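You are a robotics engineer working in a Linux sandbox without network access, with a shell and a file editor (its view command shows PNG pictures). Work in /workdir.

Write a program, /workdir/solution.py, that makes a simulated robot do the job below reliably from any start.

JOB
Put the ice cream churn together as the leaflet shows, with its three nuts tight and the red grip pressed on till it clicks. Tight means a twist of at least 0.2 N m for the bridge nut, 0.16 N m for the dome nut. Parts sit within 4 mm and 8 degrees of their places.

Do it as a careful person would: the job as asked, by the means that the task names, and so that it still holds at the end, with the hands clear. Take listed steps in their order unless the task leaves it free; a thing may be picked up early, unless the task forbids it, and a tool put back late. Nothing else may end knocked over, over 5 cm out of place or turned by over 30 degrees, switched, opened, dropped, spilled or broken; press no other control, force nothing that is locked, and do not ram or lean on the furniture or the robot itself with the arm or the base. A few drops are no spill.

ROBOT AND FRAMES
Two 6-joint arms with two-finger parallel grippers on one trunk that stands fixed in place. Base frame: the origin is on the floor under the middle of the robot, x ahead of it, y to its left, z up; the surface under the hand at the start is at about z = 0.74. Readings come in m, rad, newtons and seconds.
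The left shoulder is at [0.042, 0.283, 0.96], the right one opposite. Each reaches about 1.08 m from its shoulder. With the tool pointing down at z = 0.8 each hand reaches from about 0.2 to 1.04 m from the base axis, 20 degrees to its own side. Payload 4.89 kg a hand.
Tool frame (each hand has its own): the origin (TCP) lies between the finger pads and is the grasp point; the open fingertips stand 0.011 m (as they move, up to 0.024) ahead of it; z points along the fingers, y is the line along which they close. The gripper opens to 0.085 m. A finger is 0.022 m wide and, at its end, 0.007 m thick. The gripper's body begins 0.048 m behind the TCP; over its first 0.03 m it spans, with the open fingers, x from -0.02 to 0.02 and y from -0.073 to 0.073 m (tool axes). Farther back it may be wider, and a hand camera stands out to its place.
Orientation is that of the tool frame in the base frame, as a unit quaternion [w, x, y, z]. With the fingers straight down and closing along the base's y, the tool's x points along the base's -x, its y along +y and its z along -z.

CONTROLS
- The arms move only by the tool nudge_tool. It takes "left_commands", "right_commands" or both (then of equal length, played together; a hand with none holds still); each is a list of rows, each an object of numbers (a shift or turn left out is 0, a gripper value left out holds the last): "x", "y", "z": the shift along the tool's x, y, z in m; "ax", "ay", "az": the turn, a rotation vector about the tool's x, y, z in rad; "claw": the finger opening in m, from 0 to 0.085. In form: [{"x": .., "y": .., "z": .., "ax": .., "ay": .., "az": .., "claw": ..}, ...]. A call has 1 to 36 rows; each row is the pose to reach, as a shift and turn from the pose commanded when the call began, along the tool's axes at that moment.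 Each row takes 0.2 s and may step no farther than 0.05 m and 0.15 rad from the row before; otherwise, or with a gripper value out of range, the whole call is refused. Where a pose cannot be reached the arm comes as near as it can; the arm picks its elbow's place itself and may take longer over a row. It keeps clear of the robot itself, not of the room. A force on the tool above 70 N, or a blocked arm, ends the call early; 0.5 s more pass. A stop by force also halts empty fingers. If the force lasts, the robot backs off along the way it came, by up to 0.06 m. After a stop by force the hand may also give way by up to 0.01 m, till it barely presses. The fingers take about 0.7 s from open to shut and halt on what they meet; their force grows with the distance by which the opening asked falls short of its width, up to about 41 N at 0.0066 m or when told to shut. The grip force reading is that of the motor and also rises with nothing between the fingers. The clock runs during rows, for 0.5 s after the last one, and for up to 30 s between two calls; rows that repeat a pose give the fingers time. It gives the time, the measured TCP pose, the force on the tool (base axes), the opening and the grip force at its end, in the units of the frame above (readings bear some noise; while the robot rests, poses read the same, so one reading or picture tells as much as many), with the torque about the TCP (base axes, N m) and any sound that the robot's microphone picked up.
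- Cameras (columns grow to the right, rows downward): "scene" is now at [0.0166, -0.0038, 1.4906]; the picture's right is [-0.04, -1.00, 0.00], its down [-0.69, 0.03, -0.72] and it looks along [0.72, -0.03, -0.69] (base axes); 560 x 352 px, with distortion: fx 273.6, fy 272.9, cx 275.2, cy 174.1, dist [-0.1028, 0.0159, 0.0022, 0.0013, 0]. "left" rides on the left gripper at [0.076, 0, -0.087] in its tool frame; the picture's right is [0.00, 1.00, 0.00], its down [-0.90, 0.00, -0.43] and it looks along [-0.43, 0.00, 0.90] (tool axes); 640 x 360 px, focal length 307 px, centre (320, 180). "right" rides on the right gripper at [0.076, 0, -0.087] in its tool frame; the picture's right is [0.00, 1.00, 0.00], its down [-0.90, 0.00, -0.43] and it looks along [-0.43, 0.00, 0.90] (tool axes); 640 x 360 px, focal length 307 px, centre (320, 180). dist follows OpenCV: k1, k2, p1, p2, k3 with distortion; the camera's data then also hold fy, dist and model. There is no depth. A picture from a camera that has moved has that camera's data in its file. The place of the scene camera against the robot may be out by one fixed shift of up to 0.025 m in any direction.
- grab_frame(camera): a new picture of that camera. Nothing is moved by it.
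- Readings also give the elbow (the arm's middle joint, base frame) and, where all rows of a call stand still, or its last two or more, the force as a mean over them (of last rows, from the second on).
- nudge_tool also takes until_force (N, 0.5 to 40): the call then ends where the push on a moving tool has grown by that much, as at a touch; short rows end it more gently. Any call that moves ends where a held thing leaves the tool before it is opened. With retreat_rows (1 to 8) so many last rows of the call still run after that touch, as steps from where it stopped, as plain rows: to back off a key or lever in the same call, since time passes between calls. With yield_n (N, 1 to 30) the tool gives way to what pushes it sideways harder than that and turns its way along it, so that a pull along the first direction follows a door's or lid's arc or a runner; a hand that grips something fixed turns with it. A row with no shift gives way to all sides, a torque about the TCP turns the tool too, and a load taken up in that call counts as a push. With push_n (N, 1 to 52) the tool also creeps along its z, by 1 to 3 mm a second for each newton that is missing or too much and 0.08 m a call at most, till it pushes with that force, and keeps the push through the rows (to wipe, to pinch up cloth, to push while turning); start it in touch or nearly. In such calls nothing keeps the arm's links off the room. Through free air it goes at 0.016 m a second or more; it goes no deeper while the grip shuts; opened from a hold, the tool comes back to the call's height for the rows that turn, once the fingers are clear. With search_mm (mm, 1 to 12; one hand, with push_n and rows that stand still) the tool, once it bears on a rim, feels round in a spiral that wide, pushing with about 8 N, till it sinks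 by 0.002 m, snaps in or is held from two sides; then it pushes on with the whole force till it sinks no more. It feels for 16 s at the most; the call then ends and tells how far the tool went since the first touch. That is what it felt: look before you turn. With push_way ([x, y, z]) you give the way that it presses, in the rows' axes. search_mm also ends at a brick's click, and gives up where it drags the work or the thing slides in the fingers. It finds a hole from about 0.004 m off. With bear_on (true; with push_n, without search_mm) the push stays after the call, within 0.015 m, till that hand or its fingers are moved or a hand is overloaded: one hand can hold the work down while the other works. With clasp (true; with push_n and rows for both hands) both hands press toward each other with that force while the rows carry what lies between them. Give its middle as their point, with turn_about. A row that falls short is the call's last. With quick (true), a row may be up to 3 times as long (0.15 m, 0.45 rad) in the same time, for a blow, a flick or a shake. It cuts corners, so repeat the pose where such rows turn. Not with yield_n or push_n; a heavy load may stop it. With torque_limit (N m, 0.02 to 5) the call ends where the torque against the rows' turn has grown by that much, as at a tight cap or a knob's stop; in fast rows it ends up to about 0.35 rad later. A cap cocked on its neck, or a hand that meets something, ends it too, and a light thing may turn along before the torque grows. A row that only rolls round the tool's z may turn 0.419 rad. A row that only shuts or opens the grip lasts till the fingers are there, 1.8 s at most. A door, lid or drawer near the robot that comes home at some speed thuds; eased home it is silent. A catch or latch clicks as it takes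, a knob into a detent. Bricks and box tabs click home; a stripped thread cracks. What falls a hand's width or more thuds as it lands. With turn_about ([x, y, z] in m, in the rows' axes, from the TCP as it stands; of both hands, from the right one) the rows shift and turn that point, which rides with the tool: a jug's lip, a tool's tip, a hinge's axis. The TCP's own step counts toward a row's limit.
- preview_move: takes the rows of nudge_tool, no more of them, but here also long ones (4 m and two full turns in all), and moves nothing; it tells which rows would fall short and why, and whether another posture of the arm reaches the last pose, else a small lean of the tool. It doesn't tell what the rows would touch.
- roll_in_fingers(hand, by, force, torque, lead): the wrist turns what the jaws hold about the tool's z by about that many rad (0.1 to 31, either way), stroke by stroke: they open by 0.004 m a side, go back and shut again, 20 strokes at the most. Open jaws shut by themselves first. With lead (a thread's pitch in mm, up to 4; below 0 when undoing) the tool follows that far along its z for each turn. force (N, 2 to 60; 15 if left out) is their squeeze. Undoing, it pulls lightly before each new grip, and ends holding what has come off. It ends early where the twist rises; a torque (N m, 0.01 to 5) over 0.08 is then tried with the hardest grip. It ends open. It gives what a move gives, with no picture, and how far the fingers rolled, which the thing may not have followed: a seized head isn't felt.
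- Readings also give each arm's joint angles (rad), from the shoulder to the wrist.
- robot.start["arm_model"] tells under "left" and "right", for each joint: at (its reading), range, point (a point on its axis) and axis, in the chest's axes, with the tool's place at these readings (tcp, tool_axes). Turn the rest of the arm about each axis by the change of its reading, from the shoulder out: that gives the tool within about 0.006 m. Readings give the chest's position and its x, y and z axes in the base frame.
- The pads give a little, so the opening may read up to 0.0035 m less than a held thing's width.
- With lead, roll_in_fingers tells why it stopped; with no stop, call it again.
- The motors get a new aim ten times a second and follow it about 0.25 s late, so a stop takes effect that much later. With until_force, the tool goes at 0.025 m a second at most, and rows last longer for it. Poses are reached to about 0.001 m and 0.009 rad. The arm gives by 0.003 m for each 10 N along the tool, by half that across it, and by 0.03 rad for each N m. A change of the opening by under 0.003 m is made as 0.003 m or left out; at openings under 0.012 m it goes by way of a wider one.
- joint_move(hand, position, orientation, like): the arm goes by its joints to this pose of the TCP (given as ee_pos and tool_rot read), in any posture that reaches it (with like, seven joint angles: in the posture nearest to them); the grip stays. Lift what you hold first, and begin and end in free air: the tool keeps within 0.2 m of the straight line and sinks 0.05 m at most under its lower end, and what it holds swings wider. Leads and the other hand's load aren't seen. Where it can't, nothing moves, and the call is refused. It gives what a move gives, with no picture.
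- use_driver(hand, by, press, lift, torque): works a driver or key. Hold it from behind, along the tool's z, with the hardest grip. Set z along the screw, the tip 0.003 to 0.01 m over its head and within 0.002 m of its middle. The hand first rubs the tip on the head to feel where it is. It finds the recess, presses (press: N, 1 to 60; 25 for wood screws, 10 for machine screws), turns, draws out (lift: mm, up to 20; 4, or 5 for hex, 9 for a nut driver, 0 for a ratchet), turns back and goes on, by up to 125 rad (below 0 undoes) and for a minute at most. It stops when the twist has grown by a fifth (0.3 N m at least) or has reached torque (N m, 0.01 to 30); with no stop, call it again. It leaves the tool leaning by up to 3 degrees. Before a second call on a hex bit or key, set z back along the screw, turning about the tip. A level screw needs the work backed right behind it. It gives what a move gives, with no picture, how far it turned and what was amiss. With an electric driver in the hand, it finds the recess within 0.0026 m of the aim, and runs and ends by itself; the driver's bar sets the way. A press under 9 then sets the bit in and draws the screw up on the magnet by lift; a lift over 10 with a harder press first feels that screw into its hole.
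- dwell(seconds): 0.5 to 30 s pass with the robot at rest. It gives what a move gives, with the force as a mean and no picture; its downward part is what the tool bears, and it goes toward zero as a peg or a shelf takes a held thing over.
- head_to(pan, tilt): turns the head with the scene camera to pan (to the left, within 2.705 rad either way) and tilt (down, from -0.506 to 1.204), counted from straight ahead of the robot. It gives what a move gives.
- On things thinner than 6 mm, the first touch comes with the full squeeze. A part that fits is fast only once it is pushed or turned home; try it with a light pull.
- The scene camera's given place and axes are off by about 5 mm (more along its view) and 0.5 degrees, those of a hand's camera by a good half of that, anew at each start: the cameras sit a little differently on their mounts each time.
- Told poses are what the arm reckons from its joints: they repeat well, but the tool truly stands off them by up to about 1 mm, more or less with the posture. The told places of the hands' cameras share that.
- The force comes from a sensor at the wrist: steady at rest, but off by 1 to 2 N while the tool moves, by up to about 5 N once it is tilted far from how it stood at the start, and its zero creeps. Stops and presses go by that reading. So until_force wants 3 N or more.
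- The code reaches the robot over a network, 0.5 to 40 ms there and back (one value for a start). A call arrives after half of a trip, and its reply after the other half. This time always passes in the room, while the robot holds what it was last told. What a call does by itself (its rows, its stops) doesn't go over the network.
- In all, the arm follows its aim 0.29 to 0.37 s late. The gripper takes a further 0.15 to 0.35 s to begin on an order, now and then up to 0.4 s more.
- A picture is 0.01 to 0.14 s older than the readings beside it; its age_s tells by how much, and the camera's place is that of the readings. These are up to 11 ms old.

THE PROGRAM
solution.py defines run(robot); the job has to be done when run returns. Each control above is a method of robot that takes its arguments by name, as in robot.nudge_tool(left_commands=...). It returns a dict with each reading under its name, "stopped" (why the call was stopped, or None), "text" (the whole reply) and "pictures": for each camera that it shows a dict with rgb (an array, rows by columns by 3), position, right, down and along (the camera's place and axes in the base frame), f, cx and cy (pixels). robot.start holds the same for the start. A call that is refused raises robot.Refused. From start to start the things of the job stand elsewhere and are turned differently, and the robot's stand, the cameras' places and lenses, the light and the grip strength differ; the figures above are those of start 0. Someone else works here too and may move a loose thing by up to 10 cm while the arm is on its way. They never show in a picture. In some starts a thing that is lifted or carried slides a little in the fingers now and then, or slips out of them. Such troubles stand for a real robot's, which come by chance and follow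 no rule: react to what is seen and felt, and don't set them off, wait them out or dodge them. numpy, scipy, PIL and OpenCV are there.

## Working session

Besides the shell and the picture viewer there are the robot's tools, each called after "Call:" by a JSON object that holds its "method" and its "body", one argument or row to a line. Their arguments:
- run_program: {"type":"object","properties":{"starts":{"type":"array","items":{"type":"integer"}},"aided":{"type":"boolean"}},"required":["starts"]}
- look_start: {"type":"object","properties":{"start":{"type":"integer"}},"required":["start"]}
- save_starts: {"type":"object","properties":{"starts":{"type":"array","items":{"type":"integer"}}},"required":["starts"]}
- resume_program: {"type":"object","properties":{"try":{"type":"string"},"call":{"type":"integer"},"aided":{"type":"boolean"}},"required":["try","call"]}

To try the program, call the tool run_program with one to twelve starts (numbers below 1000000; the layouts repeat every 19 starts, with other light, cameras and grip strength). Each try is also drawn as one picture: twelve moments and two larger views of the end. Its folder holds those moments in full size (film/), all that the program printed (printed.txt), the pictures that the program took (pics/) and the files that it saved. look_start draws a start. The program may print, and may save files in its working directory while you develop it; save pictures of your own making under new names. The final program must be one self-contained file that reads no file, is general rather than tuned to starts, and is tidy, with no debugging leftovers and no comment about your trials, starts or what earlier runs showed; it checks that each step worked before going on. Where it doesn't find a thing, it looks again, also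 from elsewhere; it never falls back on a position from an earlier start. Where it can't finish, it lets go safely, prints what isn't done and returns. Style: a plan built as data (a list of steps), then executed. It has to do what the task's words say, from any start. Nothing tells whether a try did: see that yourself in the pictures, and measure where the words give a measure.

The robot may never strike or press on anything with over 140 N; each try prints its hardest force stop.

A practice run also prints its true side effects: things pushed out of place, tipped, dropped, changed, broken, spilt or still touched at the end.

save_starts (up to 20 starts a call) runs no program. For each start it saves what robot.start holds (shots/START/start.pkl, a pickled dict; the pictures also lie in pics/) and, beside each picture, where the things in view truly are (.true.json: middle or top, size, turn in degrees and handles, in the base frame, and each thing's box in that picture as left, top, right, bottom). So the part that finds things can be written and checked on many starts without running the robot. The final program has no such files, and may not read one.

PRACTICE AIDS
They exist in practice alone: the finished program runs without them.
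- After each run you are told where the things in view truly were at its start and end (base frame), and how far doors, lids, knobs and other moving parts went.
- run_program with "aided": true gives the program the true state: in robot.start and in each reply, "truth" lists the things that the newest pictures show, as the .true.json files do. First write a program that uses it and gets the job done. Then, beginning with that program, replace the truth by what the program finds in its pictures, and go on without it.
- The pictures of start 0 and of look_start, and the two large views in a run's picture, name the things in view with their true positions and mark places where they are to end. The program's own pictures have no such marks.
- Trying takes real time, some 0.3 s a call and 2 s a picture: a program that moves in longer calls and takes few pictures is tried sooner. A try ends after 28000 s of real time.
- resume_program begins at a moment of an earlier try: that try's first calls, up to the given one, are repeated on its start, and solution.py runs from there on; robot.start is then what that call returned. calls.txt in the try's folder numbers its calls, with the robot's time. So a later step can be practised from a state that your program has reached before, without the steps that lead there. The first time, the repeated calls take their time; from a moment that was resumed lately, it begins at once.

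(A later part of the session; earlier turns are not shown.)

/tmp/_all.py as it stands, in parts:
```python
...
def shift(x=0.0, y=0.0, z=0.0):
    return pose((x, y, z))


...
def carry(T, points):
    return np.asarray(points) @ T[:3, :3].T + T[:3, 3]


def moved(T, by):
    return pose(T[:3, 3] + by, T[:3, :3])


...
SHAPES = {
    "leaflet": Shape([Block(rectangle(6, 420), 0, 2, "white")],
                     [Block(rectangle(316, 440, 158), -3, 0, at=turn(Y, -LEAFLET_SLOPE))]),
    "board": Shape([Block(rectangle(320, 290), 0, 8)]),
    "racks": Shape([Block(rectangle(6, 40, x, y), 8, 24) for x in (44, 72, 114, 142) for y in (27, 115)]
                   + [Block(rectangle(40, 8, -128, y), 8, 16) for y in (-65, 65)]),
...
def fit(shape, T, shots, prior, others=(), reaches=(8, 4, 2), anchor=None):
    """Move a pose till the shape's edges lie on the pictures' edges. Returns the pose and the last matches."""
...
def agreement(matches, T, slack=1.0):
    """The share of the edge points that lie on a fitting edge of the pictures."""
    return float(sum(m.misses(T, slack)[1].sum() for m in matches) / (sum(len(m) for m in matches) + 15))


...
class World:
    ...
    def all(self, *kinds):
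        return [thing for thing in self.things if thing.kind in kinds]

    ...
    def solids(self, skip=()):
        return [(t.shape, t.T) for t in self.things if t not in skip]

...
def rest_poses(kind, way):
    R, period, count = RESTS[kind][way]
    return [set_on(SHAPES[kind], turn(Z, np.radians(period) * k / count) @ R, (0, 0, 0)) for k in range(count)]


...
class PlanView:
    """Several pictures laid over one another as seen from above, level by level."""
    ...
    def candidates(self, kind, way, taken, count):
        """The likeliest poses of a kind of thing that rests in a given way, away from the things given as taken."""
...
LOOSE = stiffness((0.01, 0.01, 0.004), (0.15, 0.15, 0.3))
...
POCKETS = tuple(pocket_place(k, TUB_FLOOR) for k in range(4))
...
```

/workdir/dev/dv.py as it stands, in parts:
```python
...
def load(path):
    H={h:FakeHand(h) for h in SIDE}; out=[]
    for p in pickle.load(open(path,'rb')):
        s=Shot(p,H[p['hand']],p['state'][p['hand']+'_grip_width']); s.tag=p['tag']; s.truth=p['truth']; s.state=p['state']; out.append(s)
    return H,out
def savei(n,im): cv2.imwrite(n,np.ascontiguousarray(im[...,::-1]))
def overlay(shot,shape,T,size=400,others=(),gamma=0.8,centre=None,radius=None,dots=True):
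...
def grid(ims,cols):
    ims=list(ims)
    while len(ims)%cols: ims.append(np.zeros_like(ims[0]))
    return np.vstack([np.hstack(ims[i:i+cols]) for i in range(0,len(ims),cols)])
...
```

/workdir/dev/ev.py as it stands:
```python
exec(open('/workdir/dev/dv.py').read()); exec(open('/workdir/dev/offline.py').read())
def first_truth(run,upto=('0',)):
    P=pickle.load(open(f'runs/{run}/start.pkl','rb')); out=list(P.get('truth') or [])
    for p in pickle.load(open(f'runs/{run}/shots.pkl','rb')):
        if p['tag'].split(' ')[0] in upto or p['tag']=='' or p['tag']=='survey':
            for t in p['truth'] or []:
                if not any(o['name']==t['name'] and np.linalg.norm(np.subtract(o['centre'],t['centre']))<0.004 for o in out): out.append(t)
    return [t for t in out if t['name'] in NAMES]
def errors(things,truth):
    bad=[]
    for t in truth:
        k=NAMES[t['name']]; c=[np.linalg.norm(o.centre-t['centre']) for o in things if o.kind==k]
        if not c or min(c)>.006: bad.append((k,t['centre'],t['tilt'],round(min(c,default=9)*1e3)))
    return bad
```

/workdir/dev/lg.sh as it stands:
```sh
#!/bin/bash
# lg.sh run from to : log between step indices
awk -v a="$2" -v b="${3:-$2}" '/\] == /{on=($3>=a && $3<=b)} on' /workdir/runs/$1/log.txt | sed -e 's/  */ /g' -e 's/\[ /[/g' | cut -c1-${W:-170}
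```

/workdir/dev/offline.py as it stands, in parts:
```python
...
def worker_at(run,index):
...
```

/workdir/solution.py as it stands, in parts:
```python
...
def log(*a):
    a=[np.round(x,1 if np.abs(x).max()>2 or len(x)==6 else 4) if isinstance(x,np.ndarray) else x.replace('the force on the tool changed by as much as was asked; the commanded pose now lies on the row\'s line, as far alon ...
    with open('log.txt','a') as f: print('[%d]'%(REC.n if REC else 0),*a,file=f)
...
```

View /workdir/v/a.png

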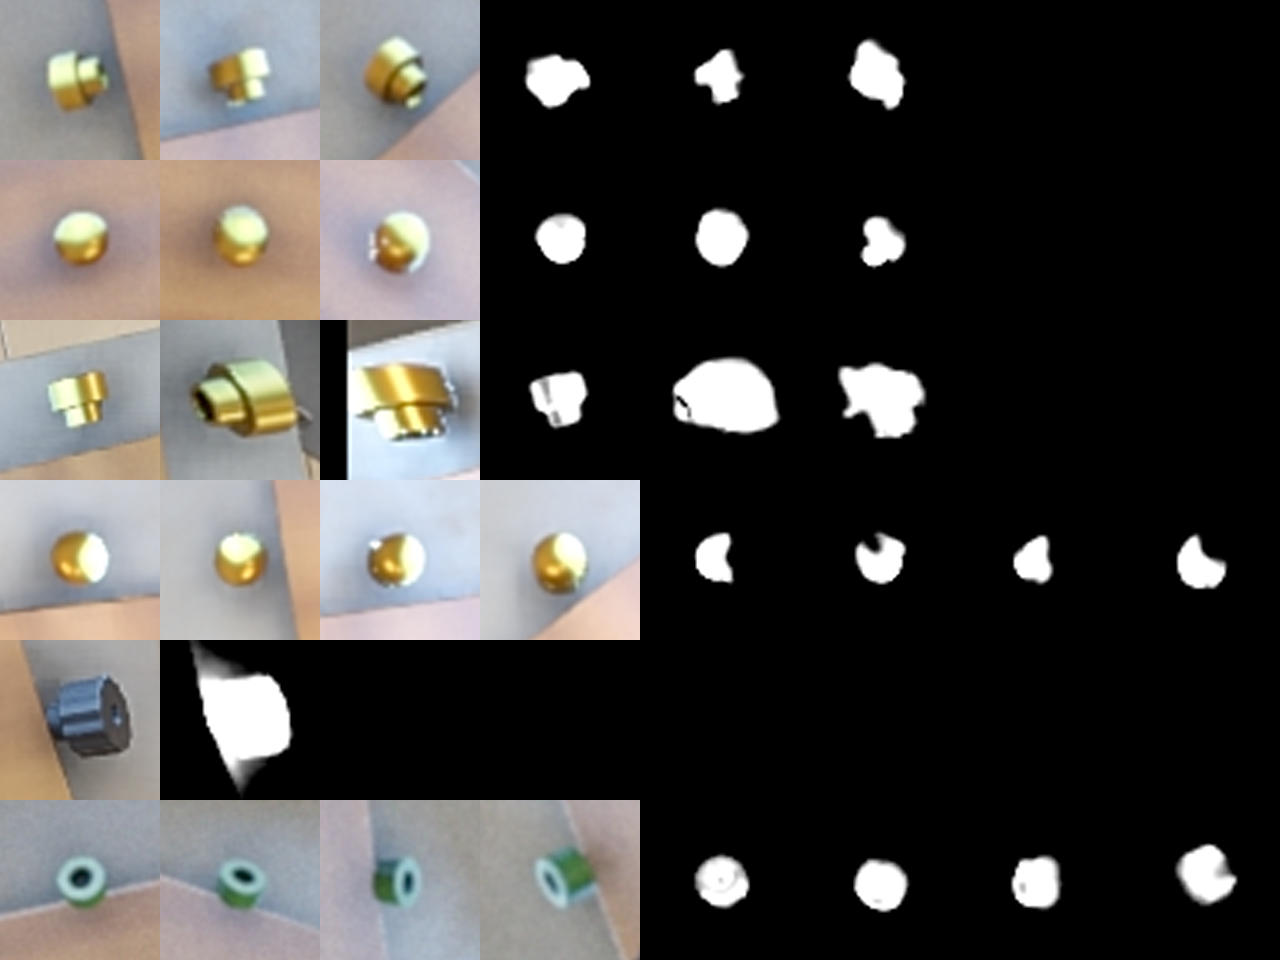

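```bash
cd /workdir && cat > /tmp/t.py <<'E'
exec(open('/workdir/dev/ev.py').read())
for st in (31,32):
    run=f'014_start{st}'; w=worker_at(run,1); H,S=load(f'runs/{run}/shots.pkl'); S=[s for s in S if s.tag.startswith('0')]
    for h in w.hands: H[h.side].mount=h.mount
    t=[t for t in first_truth(run) if t['name']=='brass bush'][0]; c=np.array(t['centre'])
    view=PlanView(S,w.world.table @ shift(-0.03, -0.63), 0.72, 1.26); shape=SHAPES['bush']
    others=w.world.solids(w.world.all('bush','dome','nut','spacer'))
    for way in range(4):
        for v,T in view.candidates('bush',way,[],2):
            F,m=fit(shape,T,S,LOOSE,others,(6,3,2))
            print(way,round(v,2),(carry(T,shape.centre)-c)*1e3,round(np.degrees(np.arctan2(T[1,2],T[0,2]))),'->',round(agreement(m,F),2),(carry(F,shape.centre)-c)*1e3,F[:3,2])
    for T in rest_poses('bush',3):
        T=moved(T,c-carry(T,shape.centre)); F,m=fit(shape,T,S,LOOSE,others,(6,3,2)); print('   ',round(np.degrees(np.arctan2(T[1,2],T[0,2]))),round(agreement(m,F),2),(carry(F,shape.centre)-c)*1e3,F[:3,2],len(m))
E
python3 /tmp/t.py
```

```text
0 0.39 [-137.  -55.    3.] 0 -> 0.33 [-137.541  -53.876   -0.692] [-0.015 -0.101  0.995]
0 0.31 [-218.  -16.    3.] 0 -> 0.12 [-218.112  -14.674    3.691] [-0.026 -0.008  1.   ]
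1 0.42 [-137.  -58.    3.] -90 -> 0.26 [-138.09   -55.822    2.435] [ 0.053  0.37  -0.928]
1 0.39 [-236. -100.    3.] -90 -> 0.12 [-237.453  -99.958    0.235] [-0.243 -0.155 -0.958]
2 0.61 [-137.     -55.       5.587] -90 -> 0.29 [-137.458  -52.522    2.943] [-0.005 -0.591  0.806]
2 0.46 [1.    2.    5.587] -126 -> 0.22 [1.818 1.459 1.669] [-0.221 -0.403  0.888]
3 0.62 [-137.   -55.     5.7] 90 -> 0.22 [-137.106  -55.278    5.177] [ 0.13   0.987 -0.097]
3 0.51 [1.  2.  5.7] -90 -> 0.2 [ 4.865 -0.085 -3.125] [-0.213 -0.955 -0.209]
    -90 0.22 [ 3.652  1.275 -0.554] [-0.047 -0.937 -0.347] 4
    -54 0.18 [ 3.49   0.489 -2.136] [ 0.756 -0.629 -0.183] 4
    -18 0.33 [ 0.053 -0.537  0.3  ] [0.998 0.062 0.005] 4
    18 0.33 [-0.107 -0.65   0.478] [ 0.997  0.071 -0.008] 4
    54 0.15 [ 2.268 -2.02   0.774] [0.586 0.803 0.109] 4
    90 0.21 [ 1.1    0.515 -4.64 ] [ 0.04   0.993 -0.111] 4
    126 0.21 [ 3.076 -1.852  1.109] [-0.426  0.873 -0.237] 4
    162 0.18 [ 3.97   0.92  -0.731] [-0.926  0.338 -0.169] 4
    -162 0.17 [2.332 0.598 2.512] [-0.821 -0.51   0.256] 4
    -126 0.21 [3.586 1.616 0.377] [-0.159 -0.934 -0.319] 4
0 0.36 [149. -84.   3.] 0 -> 0.36 [146.815 -83.85   -2.725] [ 0.221 -0.085  0.972]
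0 0.32 [287.  21.   3.] 0 -> 0.14 [287.895  22.351   1.49 ] [ 0.01  -0.069  0.998]
1 0.4 [149. -81.   3.] -90 -> 0.3 [148.803 -83.678   4.361] [-0.191 -0.187 -0.964]
1 0.39 [ 338. -153.    3.] -90 -> 0.12 [ 339.062 -152.502   -0.432] [ 0.19  -0.091 -0.978]
2 0.57 [149.    -84.      5.587] -90 -> 0.31 [147.553 -83.924   0.608] [ 0.131 -0.488  0.863]
2 0.48 [-1.     0.     5.587] -90 -> 0.23 [ 0.476 -0.224  0.042] [-0.243 -0.588  0.771]
3 0.59 [149.  -84.    5.7] 90 -> 0.29 [147.769 -84.809   0.901] [-0.015  0.998 -0.056]
3 0.56 [-1.   0.   5.7] -90 -> 0.27 [-0.859  0.397  0.522] [ 0.25  -0.933 -0.258]
    -90 0.24 [-1.35   0.32   0.555] [ 0.112 -0.98   0.163] 3
    -54 0.21 [-2.528  0.003  0.577] [ 0.54  -0.838 -0.083] 3
    -18 0.2 [-2.293  0.443  0.983] [ 0.746 -0.665  0.021] 3
    18 0.18 [-3.233 -0.617 -0.76 ] [0.847 0.528 0.06 ] 3
    54 0.24 [-2.078 -2.161  0.929] [ 0.413  0.872 -0.264] 3
    90 0.23 [-1.072 -0.78  -1.992] [-0.252  0.964 -0.088] 3
    126 0.2 [-1.659 -1.334 -2.934] [-0.546  0.828  0.128] 3
    162 0.43 [ 0.481 -0.184 -0.578] [-0.999 -0.005  0.034] 3
    -162 0.42 [ 0.158 -0.104 -0.945] [-0.997 -0.036  0.068] 3
    -126 0.19 [-1.18  -0.506  0.677] [-0.515 -0.812  0.274] 3
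```

```bash
cd /workdir && W=130 dev/lg.sh 014_start38 6 | grep 'hold' | awk 'NR<5 || NR==10 || NR==19 || NR>27'; cat > /tmp/t.py <<'E'
exec(open('/workdir/dev/ev.py').read())
run='014_start38'; w=worker_at(run,6); H,S=load(f'runs/{run}/shots.pkl'); P=pickle.load(open(f'runs/{run}/shots.pkl','rb'))
for h in w.hands: H[h.side].mount=h.mount
I=[i for i,s in enumerate(S) if s.tag.startswith('6')]
for i in I[2:8]+I[-12:-8]: print(P[i]['call'],[(t['centre'],t['tilt'],t['yaw']) for t in S[i].truth if t['name']=='freezer pack' and (t['centre'][2]>.805 or t['centre'][2]<.79)])
tub=w.world.all('tub')[0]; print([carry(tub.T@p,(0,0,.047)) for p in POCKETS])
savei('v/a.png',grid([S[i].rgb for i in I[3:7]],2))
E
python3 /tmp/t.py
```

```text
[206] hold pack 0.75 [0.2 -0.4 2.4 -7. -12.8 -10.5] first 0.75 old 0.56
[210] hold pack 0.64 [3.1 -0.2 -3.6 12.1 39.3 13.4] first 0.62 old 0.56
[214] hold pack 0.66 [0.1 0.3 0.1 6. 15.6 8. ] first 0.66 old 0.56
[218] hold pack 0.65 [1. 0.3 -0.9 6. 34.2 7.7] first 0.65 old 0.56
[245] hold pack 0.74 [0.1 0.2 -0.1 -7.2 -5.6 -1. ] first 0.74 old 0.71
[284] hold pack 0.61 [6.5 0.4 3.3 22.9 43.3 25.3] first 0.6 old 0.43
[321] hold pack 0.84 [-0. -0.3 -0.8 -13.5 -2.9 -14.5] first 0.84 old 0.62
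[357] hold pack 0.71 [-0.5 -0.1 -0.4 -3.1 9.7 -2.5] first 0.71 old 0.53
[362] hold pack 0.41 [1. -0.2 -1.1 2.1 -0.5 -0.7] first 0.41 old 0.39
197 [([0.797, 0.545, 0.749], 90, -2.0)]
203 [([0.587, 0.131, 0.841], 180, 33.0)]
205 [([0.679, 0.191, 0.842], 180, 33.0)]
210 [([0.665, 0.117, 0.827], 179, 32.0)]
214 [([0.665, 0.118, 0.827], 179, 32.0)]
218 [([0.664, 0.117, 0.827], 179, 32.0)]
331 [([0.924, 0.115, 0.787], 180, 90.0)]
339 [([0.922, 0.11, 0.787], 180, 93.0)]
341 [([0.922, 0.11, 0.787], 180, 93.0)]
343 [([0.922, 0.11, 0.787], 180, 93.0)]
[array([0.731, 0.015, 0.801]), array([0.749, 0.098, 0.801]), array([0.666, 0.117, 0.801]), array([0.648, 0.034, 0.801])]
```

View /workdir/v/a.png

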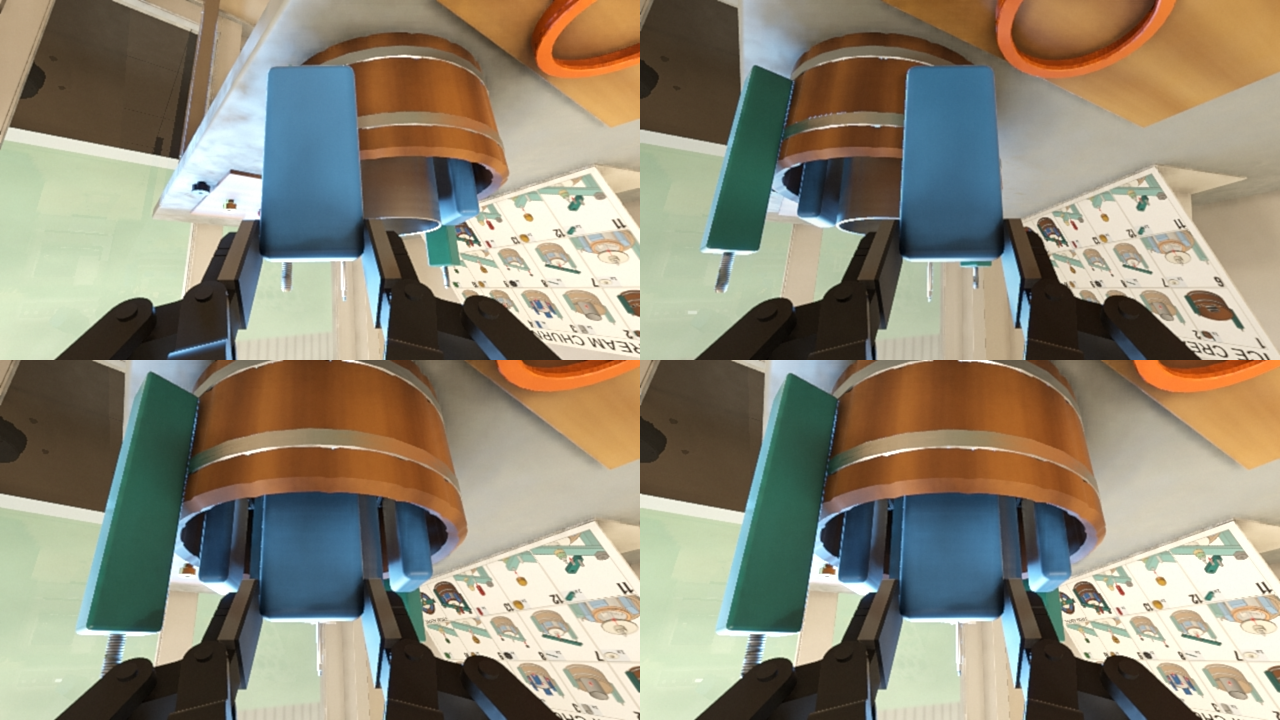

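```bash
cd /workdir && cat > dev/stat.py <<'E'
import re,sys,glob,collections
import numpy as np
rows=collections.defaultdict(list)
for f in sorted(sum([glob.glob(f'/workdir/runs/{p}*/log.txt') for p in sys.argv[1:]],[])):
    st=f.split('start')[1].split('/')[0]; cur=None; pecks=[]
    for l in open(f):
        m=re.match(r'\[\d+\] == (\d+)',l)
        if m: cur=int(m[1]); pecks=[]
        m=re.match(r'\[\d+\] peck .*? (-?[\d.]+) \[([^\]]*)\]',l)
        if m: pecks.append((float(m[1]),[float(x) for x in m[2].split()]))
        m=re.match(r'\[\d+\] confirm (\w+) ([\d.]+) \[([^\]]*)\] ([\d.]+) ([\d.]+)',l)
        if m:
            z=float(m[3].split()[2]); 
            rows[m[1]+('' if pecks else '*')].append('%s:%s%s|%.2f z%.1f %smm %s°'%(st,('%dx '%len(pecks) if len(pecks)>1 else ''),pecks[-1][0] if pecks else '',float(m[2]),z,m[4],m[5])); pecks=[]
for k,v in rows.items(): print(k,'  '.join(v))
E
python3 dev/stat.py 014; dev/lg.sh 014_start33 16 | grep -v 'old 0' | head -14; dev/lg.sh 014_start30 18 | grep 'peck\|seat' | cut -c1-75 | head -12
```

```text
can 29:0.2|0.74 z0.1 0.3mm 0.1°  30:0.2|0.72 z0.0 0.7mm 0.2°  31:0.6|0.72 z0.4 1.2mm 0.2°  33:0.5|0.74 z0.3 1.5mm 0.1°  38:0.0|0.71 z0.2 0.7mm 0.1°
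pack 29:-0.4|0.68 z-0.0 0.8mm 0.4°  30:-0.0|0.66 z-0.5 1.0mm 1.0°  30:-1.6|0.59 z-1.1 1.4mm 1.4°  30:0.4|0.63 z-0.2 0.5mm 0.6°  30:1.1|0.61 z0.6 0.8mm 0.8°  31:4.1|0.72 z0.0 1.2mm 0.3°  31:-0.0|0.66 z-0.3 1.0mm 0.7°  31:2x 0.6|0.68 z0.4 1.0mm 0.6°  31:-0.2|0.62 z-1.3 1.5mm 1.7°  33:9x -0.1|0.68 z0.2 0.9mm 0.3°  33:0.4|0.71 z0.3 1.3mm 0.4°  33:0.1|0.68 z0.1 0.5mm 1.4°  33:0.0|0.63 z-0.4 0.6mm 1.7°  38:-0.6|0.66 z-0.6 1.4mm 1.3°  38:0.1|0.61 z0.2 1.0mm 1.3°  38:9x -1.0|0.63 z0.1 1.1mm 1.2°  38:25x 1.2|0.62 z0.8 1.2mm 0.9°
dasher 30:0.7|0.53 z0.4 0.5mm 0.3°  31:0.9|0.43 z0.3 0.4mm 0.3°  33:0.4|0.37 z0.2 0.7mm 0.2°  38:0.4|0.49 z0.1 0.6mm 0.3°
ring 30:0.9|0.71 z0.6 1.3mm 0.2°  31:0.2|0.70 z0.6 0.9mm 0.3°  33:4x 0.8|0.75 z0.6 1.4mm 0.1°  38:0.4|0.72 z0.7 1.5mm 0.3°
lid 30:-0.1|0.73 z-1.0 1.0mm 1.4°  31:-0.6|0.71 z-0.4 0.7mm 1.6°  33:-0.5|0.74 z-0.2 1.3mm 2.0°  38:-0.4|0.72 z-0.4 0.9mm 1.1°
bridge 30:0.6|0.72 z0.2 0.7mm 1.3°  31:0.0|0.69 z0.2 0.3mm 0.4°  33:2.5|0.74 z-0.3 0.9mm 0.4°  38:-0.2|0.68 z0.1 0.5mm 1.6°
nut 30:3x 4.2|0.48 z1.3 1.3mm 1.5°  30:9x 5.2|0.50 z0.4 0.7mm 1.3°  31:6.8|0.48 z0.7 1.1mm 0.8°  31:5x 3.1|0.43 z0.9 1.2mm 2.3°  33:3.6|0.46 z0.6 1.0mm 2.3°  33:3x 5.5|0.52 z1.2 1.4mm 2.1°  38:4.5|0.45 z0.8 1.1mm 3.5°  38:6.5|0.48 z0.5 0.6mm 1.0°
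nut* 30:|0.47 z-0.1 0.4mm 2.4°  30:|0.47 z-0.4 0.9mm 1.8°  31:|0.41 z0.2 0.9mm 1.8°  31:|0.44 z0.2 0.5mm 1.7°  33:|0.41 z0.9 1.1mm 1.8°  33:|0.48 z1.0 1.0mm 2.0°  38:|0.42 z0.4 1.4mm 0.9°  38:|0.46 z-0.1 0.7mm 0.7°
bush 30:6x -0.4|0.57 z1.2 1.3mm 3.4°  33:7x -0.7|0.51 z1.2 1.5mm 3.1°  38:0.5|0.54 z1.1 1.1mm 4.2°
spacer 30:-0.1|0.56 z0.9 1.0mm 3.5°  33:-0.7|0.50 z0.8 1.2mm 3.5°  38:-0.2|0.53 z1.0 1.4mm 1.9°
crank 30:1.1|0.54 z1.2 2.9mm 6.4°  33:-0.2|0.59 z0.6 3.4mm 6.3°  38:2x 0.1|0.60 z1.0 3.4mm 6.5°
dome 33:74x 5.9|0.50 z2.7 3.1mm 4.1°  38:17x 5.9|0.46 z1.8 1.8mm 1.8°
dome* 33:|0.26 z0.5 1.3mm 1.6°  33:|0.38 z5.2 5.3mm 2.1°  33:|0.26 z-0.5 2.0mm 1.0°  33:|0.42 z3.5 4.2mm 0.5°  38:|0.28 z1.3 3.6mm 3.0°  38:|0.48 z3.9 4.1mm 0.8°  38:|0.28 z0.4 3.1mm 3.6°  38:|0.49 z3.7 4.0mm 2.1°
[468] == 16 put the spacer on the shaft real 2005 sim 1204
[472] locate spacer 0.56 0.61 [0.8546 -0.5251 0.75 ] 34 0.7397
[472] aside spacer 35 [0.6419 -0.205 0.746 ]
[474] pregrasp spacer 0.49 [-0.1 -0.1 -0.1 2.7 4.3 1.6]
[477] gripped None 20.0 21.0 [-0.4 -0.1 -0.3 -2.4 2. -2.4] [0.6 -0.9 0.7]
[482] set down row 9 (right): F [-0.5 -0.8 2. 3.3 0.6 -1.2] [0. -0.7 0.9]
[488] locate spacer 0.53 0.57 [0.6409 -0.2023 0.7454] 0 0.74
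[488] move right 0.0 [0, 0]
[490] pregrasp spacer 0.54 [0.2 0. 0.1 13.1 0.2 -1.6]
[492] gripped row 6 (right): F 37.2 21.0 [0.2 0.5 1.2 2.9 0.3 3.1] [-0.2 -0.6 1.1]
[494] TROUBLE the fingers missed the spacer
[498] locate spacer 0.56 0.61 [0.6412 -0.2023 0.7452] 0 0.7398
[498] move right 0.0 [0, 0]
[500] pregrasp spacer 0.53 [0.1 0.2 0.1 16.1 -6.6 0. ]
[514] seat dasher 0.26 [0.2 0.1 -1.2 -6.9 -1. -0. ] [0.6993 0.0068 0.7555]
[517] peck row 5 (right): F 12.4 [-0.1 -0. 0. 2.1 4.1 1.2] [0.5 -0.3 1.6]
[521] peck row 3 (right): F 12.2 [1. 1.1 0. 2. -7.5 -1.3] [0.8 0.2 0.7]
[525] peck row 4 (right): F 12.6 [0.9 -1.1 0. 0.4 3.1 1. ] [0.9 0.1 1. ]
[529] peck row 5 (right): F 10.5 [-0.2 1.2 0. 0.6 -1.4 0.8] [1.5 -0.1 1.2]
[533] peck row 5 (right): F 12.4 [-0.3 -0.5 0. -2.1 -0.6 0.7] [1.3 -0.7 0.7
[537] peck row 4 (right): F 12.5 [-1.3 0.6 0. -2.1 -0.6 0.7] [1.4 0.2 1.7]
[541] peck row 4 (right): F 12.3 [1.3 -0.1 0. -2.1 -0.6 0.7] [1.1 0.1 1.8]
[545] peck row 3 (right): F 12.5 [-0.6 -1.2 0. -2.1 -0.6 0.7] [1.3 -0.2 0.7
[553] seat dasher 0.21 [0.1 0.2 -0.6 -4.6 -1.4 -0.3] [0.6995 0.0069 0.7549]
[556] peck row 5 (right): F 10.9 [-0. 0.2 0. 1.8 -0.2 -1.1] [0.7 -0.4 1.6]
[560] peck row 5 (right): F 13.0 [-0.2 -1.2 0. 1.8 -0.2 -1.1] [1. -0.1 1.2]
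```

```bash
cd /workdir && cat dev/dims3.py; sed -n 60,113p dev/dims.py | cut -c1-220; cat > /tmp/t.py <<'E'
exec(open('/workdir/dev/ev.py').read())
ims=[]
run='014_start33'; H,S=load(f'runs/{run}/shots.pkl'); P=pickle.load(open(f'runs/{run}/shots.pkl','rb'))
for idx,kind in ((11,'nut'),(15,'bush'),(16,'spacer'),(17,'crank'),(18,'dome')):
    w=worker_at(run,idx+1)
    for h in w.hands: H[h.side].mount=h.mount
    th=[t for t in w.world.all(kind) if t.fitted][-1]
    I=[i for i,s in enumerate(S) if s.tag.startswith('%d '%idx)]
    s=S[I[-3]]; r=.02 if kind!='crank' else .045
    ims+=[overlay(S[i],th.shape,th.T,256,radius=r,dots=False) for i in (I[-3],I[-2],I[-1])]
    ims+=[overlay(S[i],th.shape,th.T,256,radius=r,dots=True) for i in (I[-2],I[-1])]
savei('v/a.png',grid(ims,5))
E
python3 /tmp/t.py
```

```text
exec(open('/workdir/dev/dims.py').read())
src=open('/workdir/dev/dims2.py').read(); exec(src[src.index('def can('):src.index('M={')])
def held_items(run,index,kind,shape=None):
    """close views at rest + in-hand views of one step"""
    H,S,d=run_data(run,index); raw=pickle.load(open(f'/workdir/runs/{run}/shots.pkl','rb'))
    nxt=pickle.load(open(f'/workdir/runs/{run}/state{index+1}.pkl','rb'))['call']
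    ss=[s for s,p in zip(S,raw) if d['call']<p['call']<=nxt]; shape=shape or SHAPES[kind]
    i=next(i for i,s in enumerate(ss) if s.state[s.hand.side+'_grasp_force']>15); rest=ss[i-3:i]
    c=(rest[-1].tool@shift(z=APPROACH))[:3,3]; T=thing_at(d,kind,c)
    T=fit(shape,T,rest,stiffness(.003,(.001,.001,.1)),(),(6,3,2))[0]
    hold=inverse(rest[-1].tool@shift(z=APPROACH))@T
    held=ss[i:i+2]
    class Hd: pass
    h=Hd(); h.load=Thing(kind,T,shape=shape); h.hold=hold; h.random=np.random.default_rng(0); h.tool=np.eye(4)
    Worker.check_hold(None,h,held)
    return [[kind,T,rest,stiffness((.002,.002,.0005),(.001,.001,.02))]]+[[kind,s.tool@h.hold,[s],stiffness(.001,.01)] for s in held]
def log(*a): pass
    return [t for s in shots for t in s.truth or [] if t['name']==name]

def pads_shape(w=22,t0=1.3,t1=7.5,tip=10.8,ln=37.5,face=42.6):
    _, _, inner, outer, knuckle = finger_joints(0.085)
    pads, links = [], []
    for at in (np.eye(4), turn(Z, np.pi)):
        pads += [Block(rectangle(w, t0, 0, face + t0/2), tip - ln, tip, at=at),Block(rectangle(w, t1-t0, 0, face + (t0+t1)/2), tip - ln, tip, at=at)]
        links.append(Block(rectangle(12, 6, 0, 42.6 + 10), 10.8 - 45, 10.8 - 5, at=at))
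        for a, b, width in ((inner, outer, 26), (outer, knuckle, 26), (inner, (12.7, -79), 38)):
            start, run = np.array([0, *a]), np.array([0, *b]) - (0, *a)
            links.append(Block(rectangle(width, 11), -5, np.linalg.norm(run) + 5, at=at @ frame(start * MM, run, X)))
    return Shape(pads, links)
def rough_mount(shots,shape):
    h=shots[0].hand
    for span,blur in ((12,2.0),(3,0.7)):
        g=np.linspace(-span,span,13)*MM; steps=np.stack(np.meshgrid(g,g,g),-1).reshape(-1,3)
        P=np.array([pose(d) for d in steps]); sc=0
        for s in shots: sc=sc+Match(s,shape,s.tool,1,spacing=4).scan(s.tool@P,blur)
        h.mount=moved(h.mount,-steps[sc.argmax()])
def truth_pose(t):
    """rough pose from a truth entry (candidates)"""
    k=NAMES[t['name']]; sh=SHAPES[k]; Y_=turn(Z,np.radians(t['yaw'])); c=np.array(t['centre']); tl=np.radians(t['tilt'])
    if t['tilt']<3: Rs=[Y_]+([Y_@turn(Z,np.pi)] if k=='crank' else [])
    else: Rs=[turn(level(a),tl)@(Y_@turn(Z,b)) for a in np.arange(12)*np.pi/6 for b in ((0,np.pi) if k=='crank' else (0,))] if t['tilt']<60 or k not in('pack',) else [Y_@turn(Z,b)@(turn(X,tl) if t['foot_top_z'][1]-t['foo
    return k,[pose(c)@R@pose(-sh.centre) for R in Rs]
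def survey_data(st,run=None):
    f=glob.glob(f'/workdir/runs/0*_start{st}/start.pkl')[0][:-9]
    H,S=load(f+'shots.pkl'); TT=truths(S); P=pickle.load(open(f+'start.pkl','rb'))
    for t in P['truth']:
        if not any(o['name']==t['name'] and np.linalg.norm(np.subtract(o['centre'],t['centre']))<0.004 for o in TT): TT.append(t)
    try: M,poses=pickle.load(open(f+'cal.pkl','rb'))
    except FileNotFoundError:
        for h in H.values():
            ss=[s for s in S if s.hand is h]
            if ss: rough_mount(ss,finger_shape(85))
        t=[t for t in TT if t['name']=='churn tub'][0]
        it=['tub',truth_pose(t)[1][0],S,stiffness((.001,.001,.0002),(.0003,.0003,.01))]
        solve({},[it],reaches=(6,3,2),verbose=False)
        for s in S: s.tool=s.tool0
        M={k:h.mount for k,h in H.items()}; poses=[]
        for t in TT:
            if t['name'] in NAMES:
                k,Ts=truth_pose(t); r=[fit(SHAPES[k],T,S,stiffness(.001,.02 if t['tilt']<3 else .2),reaches=(2,)) for T in Ts]
                poses.append((k,max(r,key=lambda x:agreement(x[1],x[0]))[0],t))
        pickle.dump((M,poses),open(f+'cal.pkl','wb'))
    for k,h in H.items(): h.mount=M[k]
    return H,S,poses,P
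def run_data(run,index):
    H,S=load(f'/workdir/runs/{run}/shots.pkl'); d=pickle.load(open(f'/workdir/runs/{run}/state{index}.pkl','rb'))
    for h,m in zip(SIDE,d['mounts']): H[h].mount=m
    return H,S,d
def thing_at(d,kind,near=None):
    c=[T for k,T,_,_ in d['things'] if k==kind]
    return c[0] if near is None else min(c,key=lambda T:np.linalg.norm(carry(T,SHAPES[kind].centre)-near))
```

View /workdir/v/a.png

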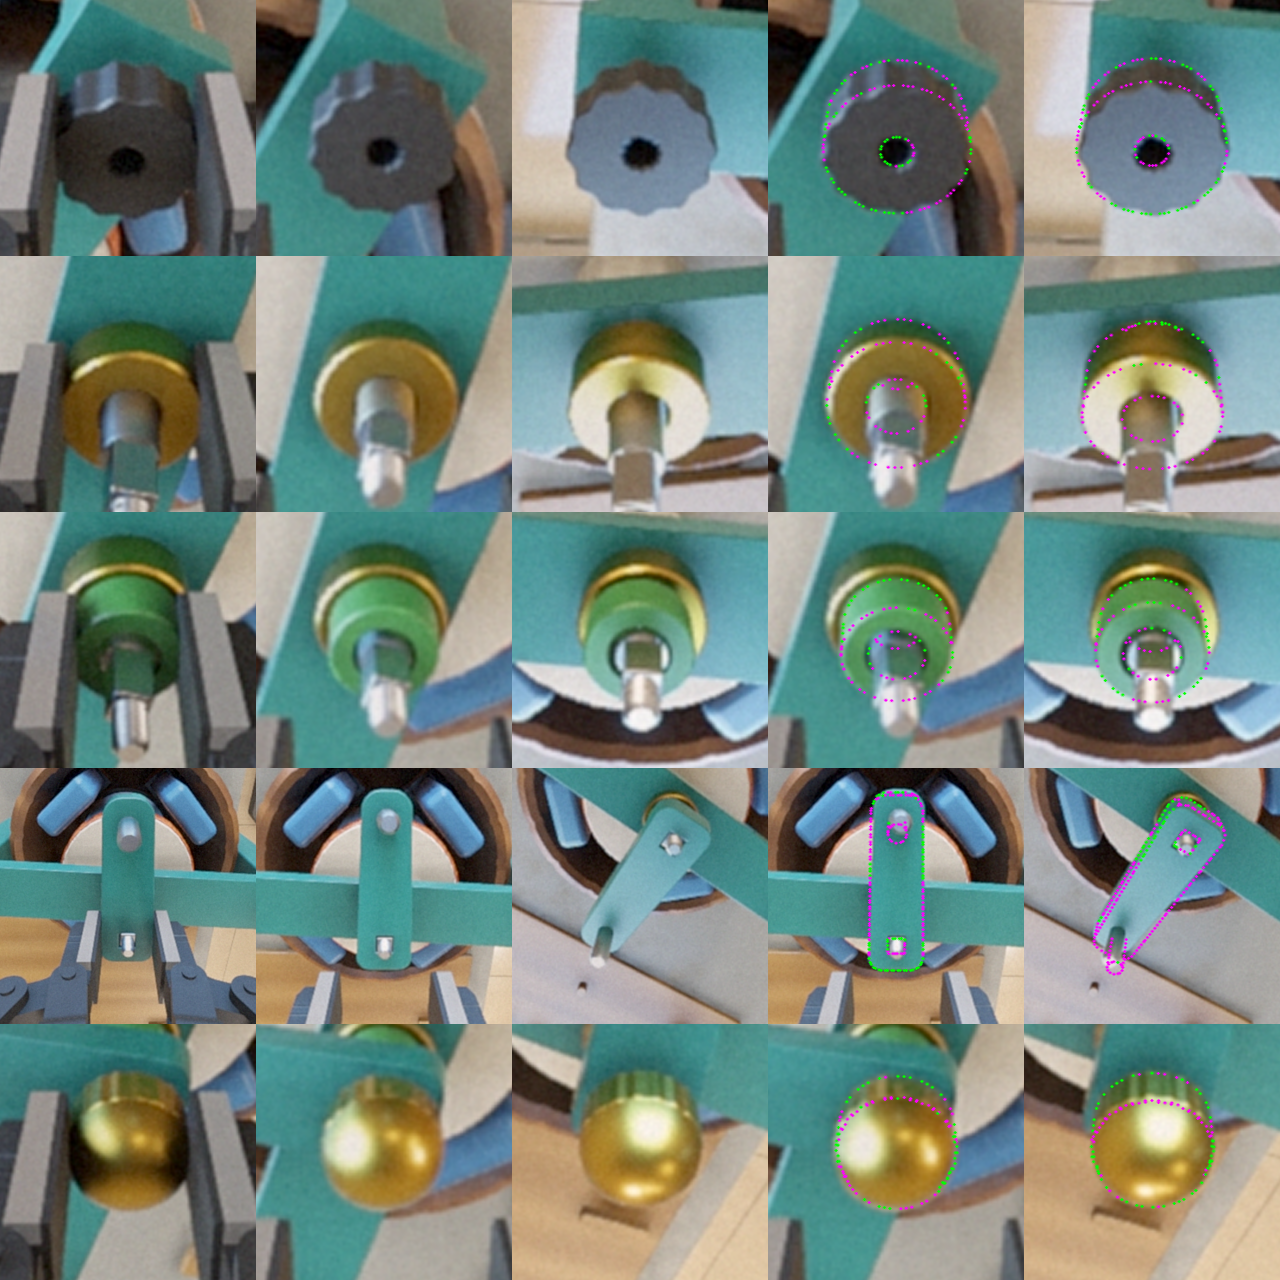

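```bash
cd /workdir; ls; wc -l src/* dev/*.py
```

```text
dev
old
pics
runs
shots
solution.py
src
start0
v
    83 src/10_geometry.py
   195 src/20_solids.py
    69 src/25_parts.py
   122 src/30_arm.py
   282 src/40_vision.py
   324 src/50_world.py
   173 src/60_find.py
    40 src/70_survey.py
   197 src/75_look.py
   157 src/80_grasp.py
    37 src/82_tub.py
   132 src/85_work.py
   267 src/87_steps.py
    70 src/90_plan.py
    36 dev/base0.py
    43 dev/base1.py
    43 dev/collect.py
   113 dev/dims.py
    45 dev/dims2.py
    17 dev/dims3.py
    76 dev/dv.py
    14 dev/ev.py
    33 dev/harness.py
    11 dev/head.py
    45 dev/kin.py
   192 dev/lib0.py
    40 dev/mock.py
    14 dev/mont.py
    52 dev/offline.py
    26 dev/rec.py
    15 dev/stat.py
     2 dev/sub.py
    17 dev/t1.py
    13 dev/t2.py
    25 dev/t3.py
  3020 total
```

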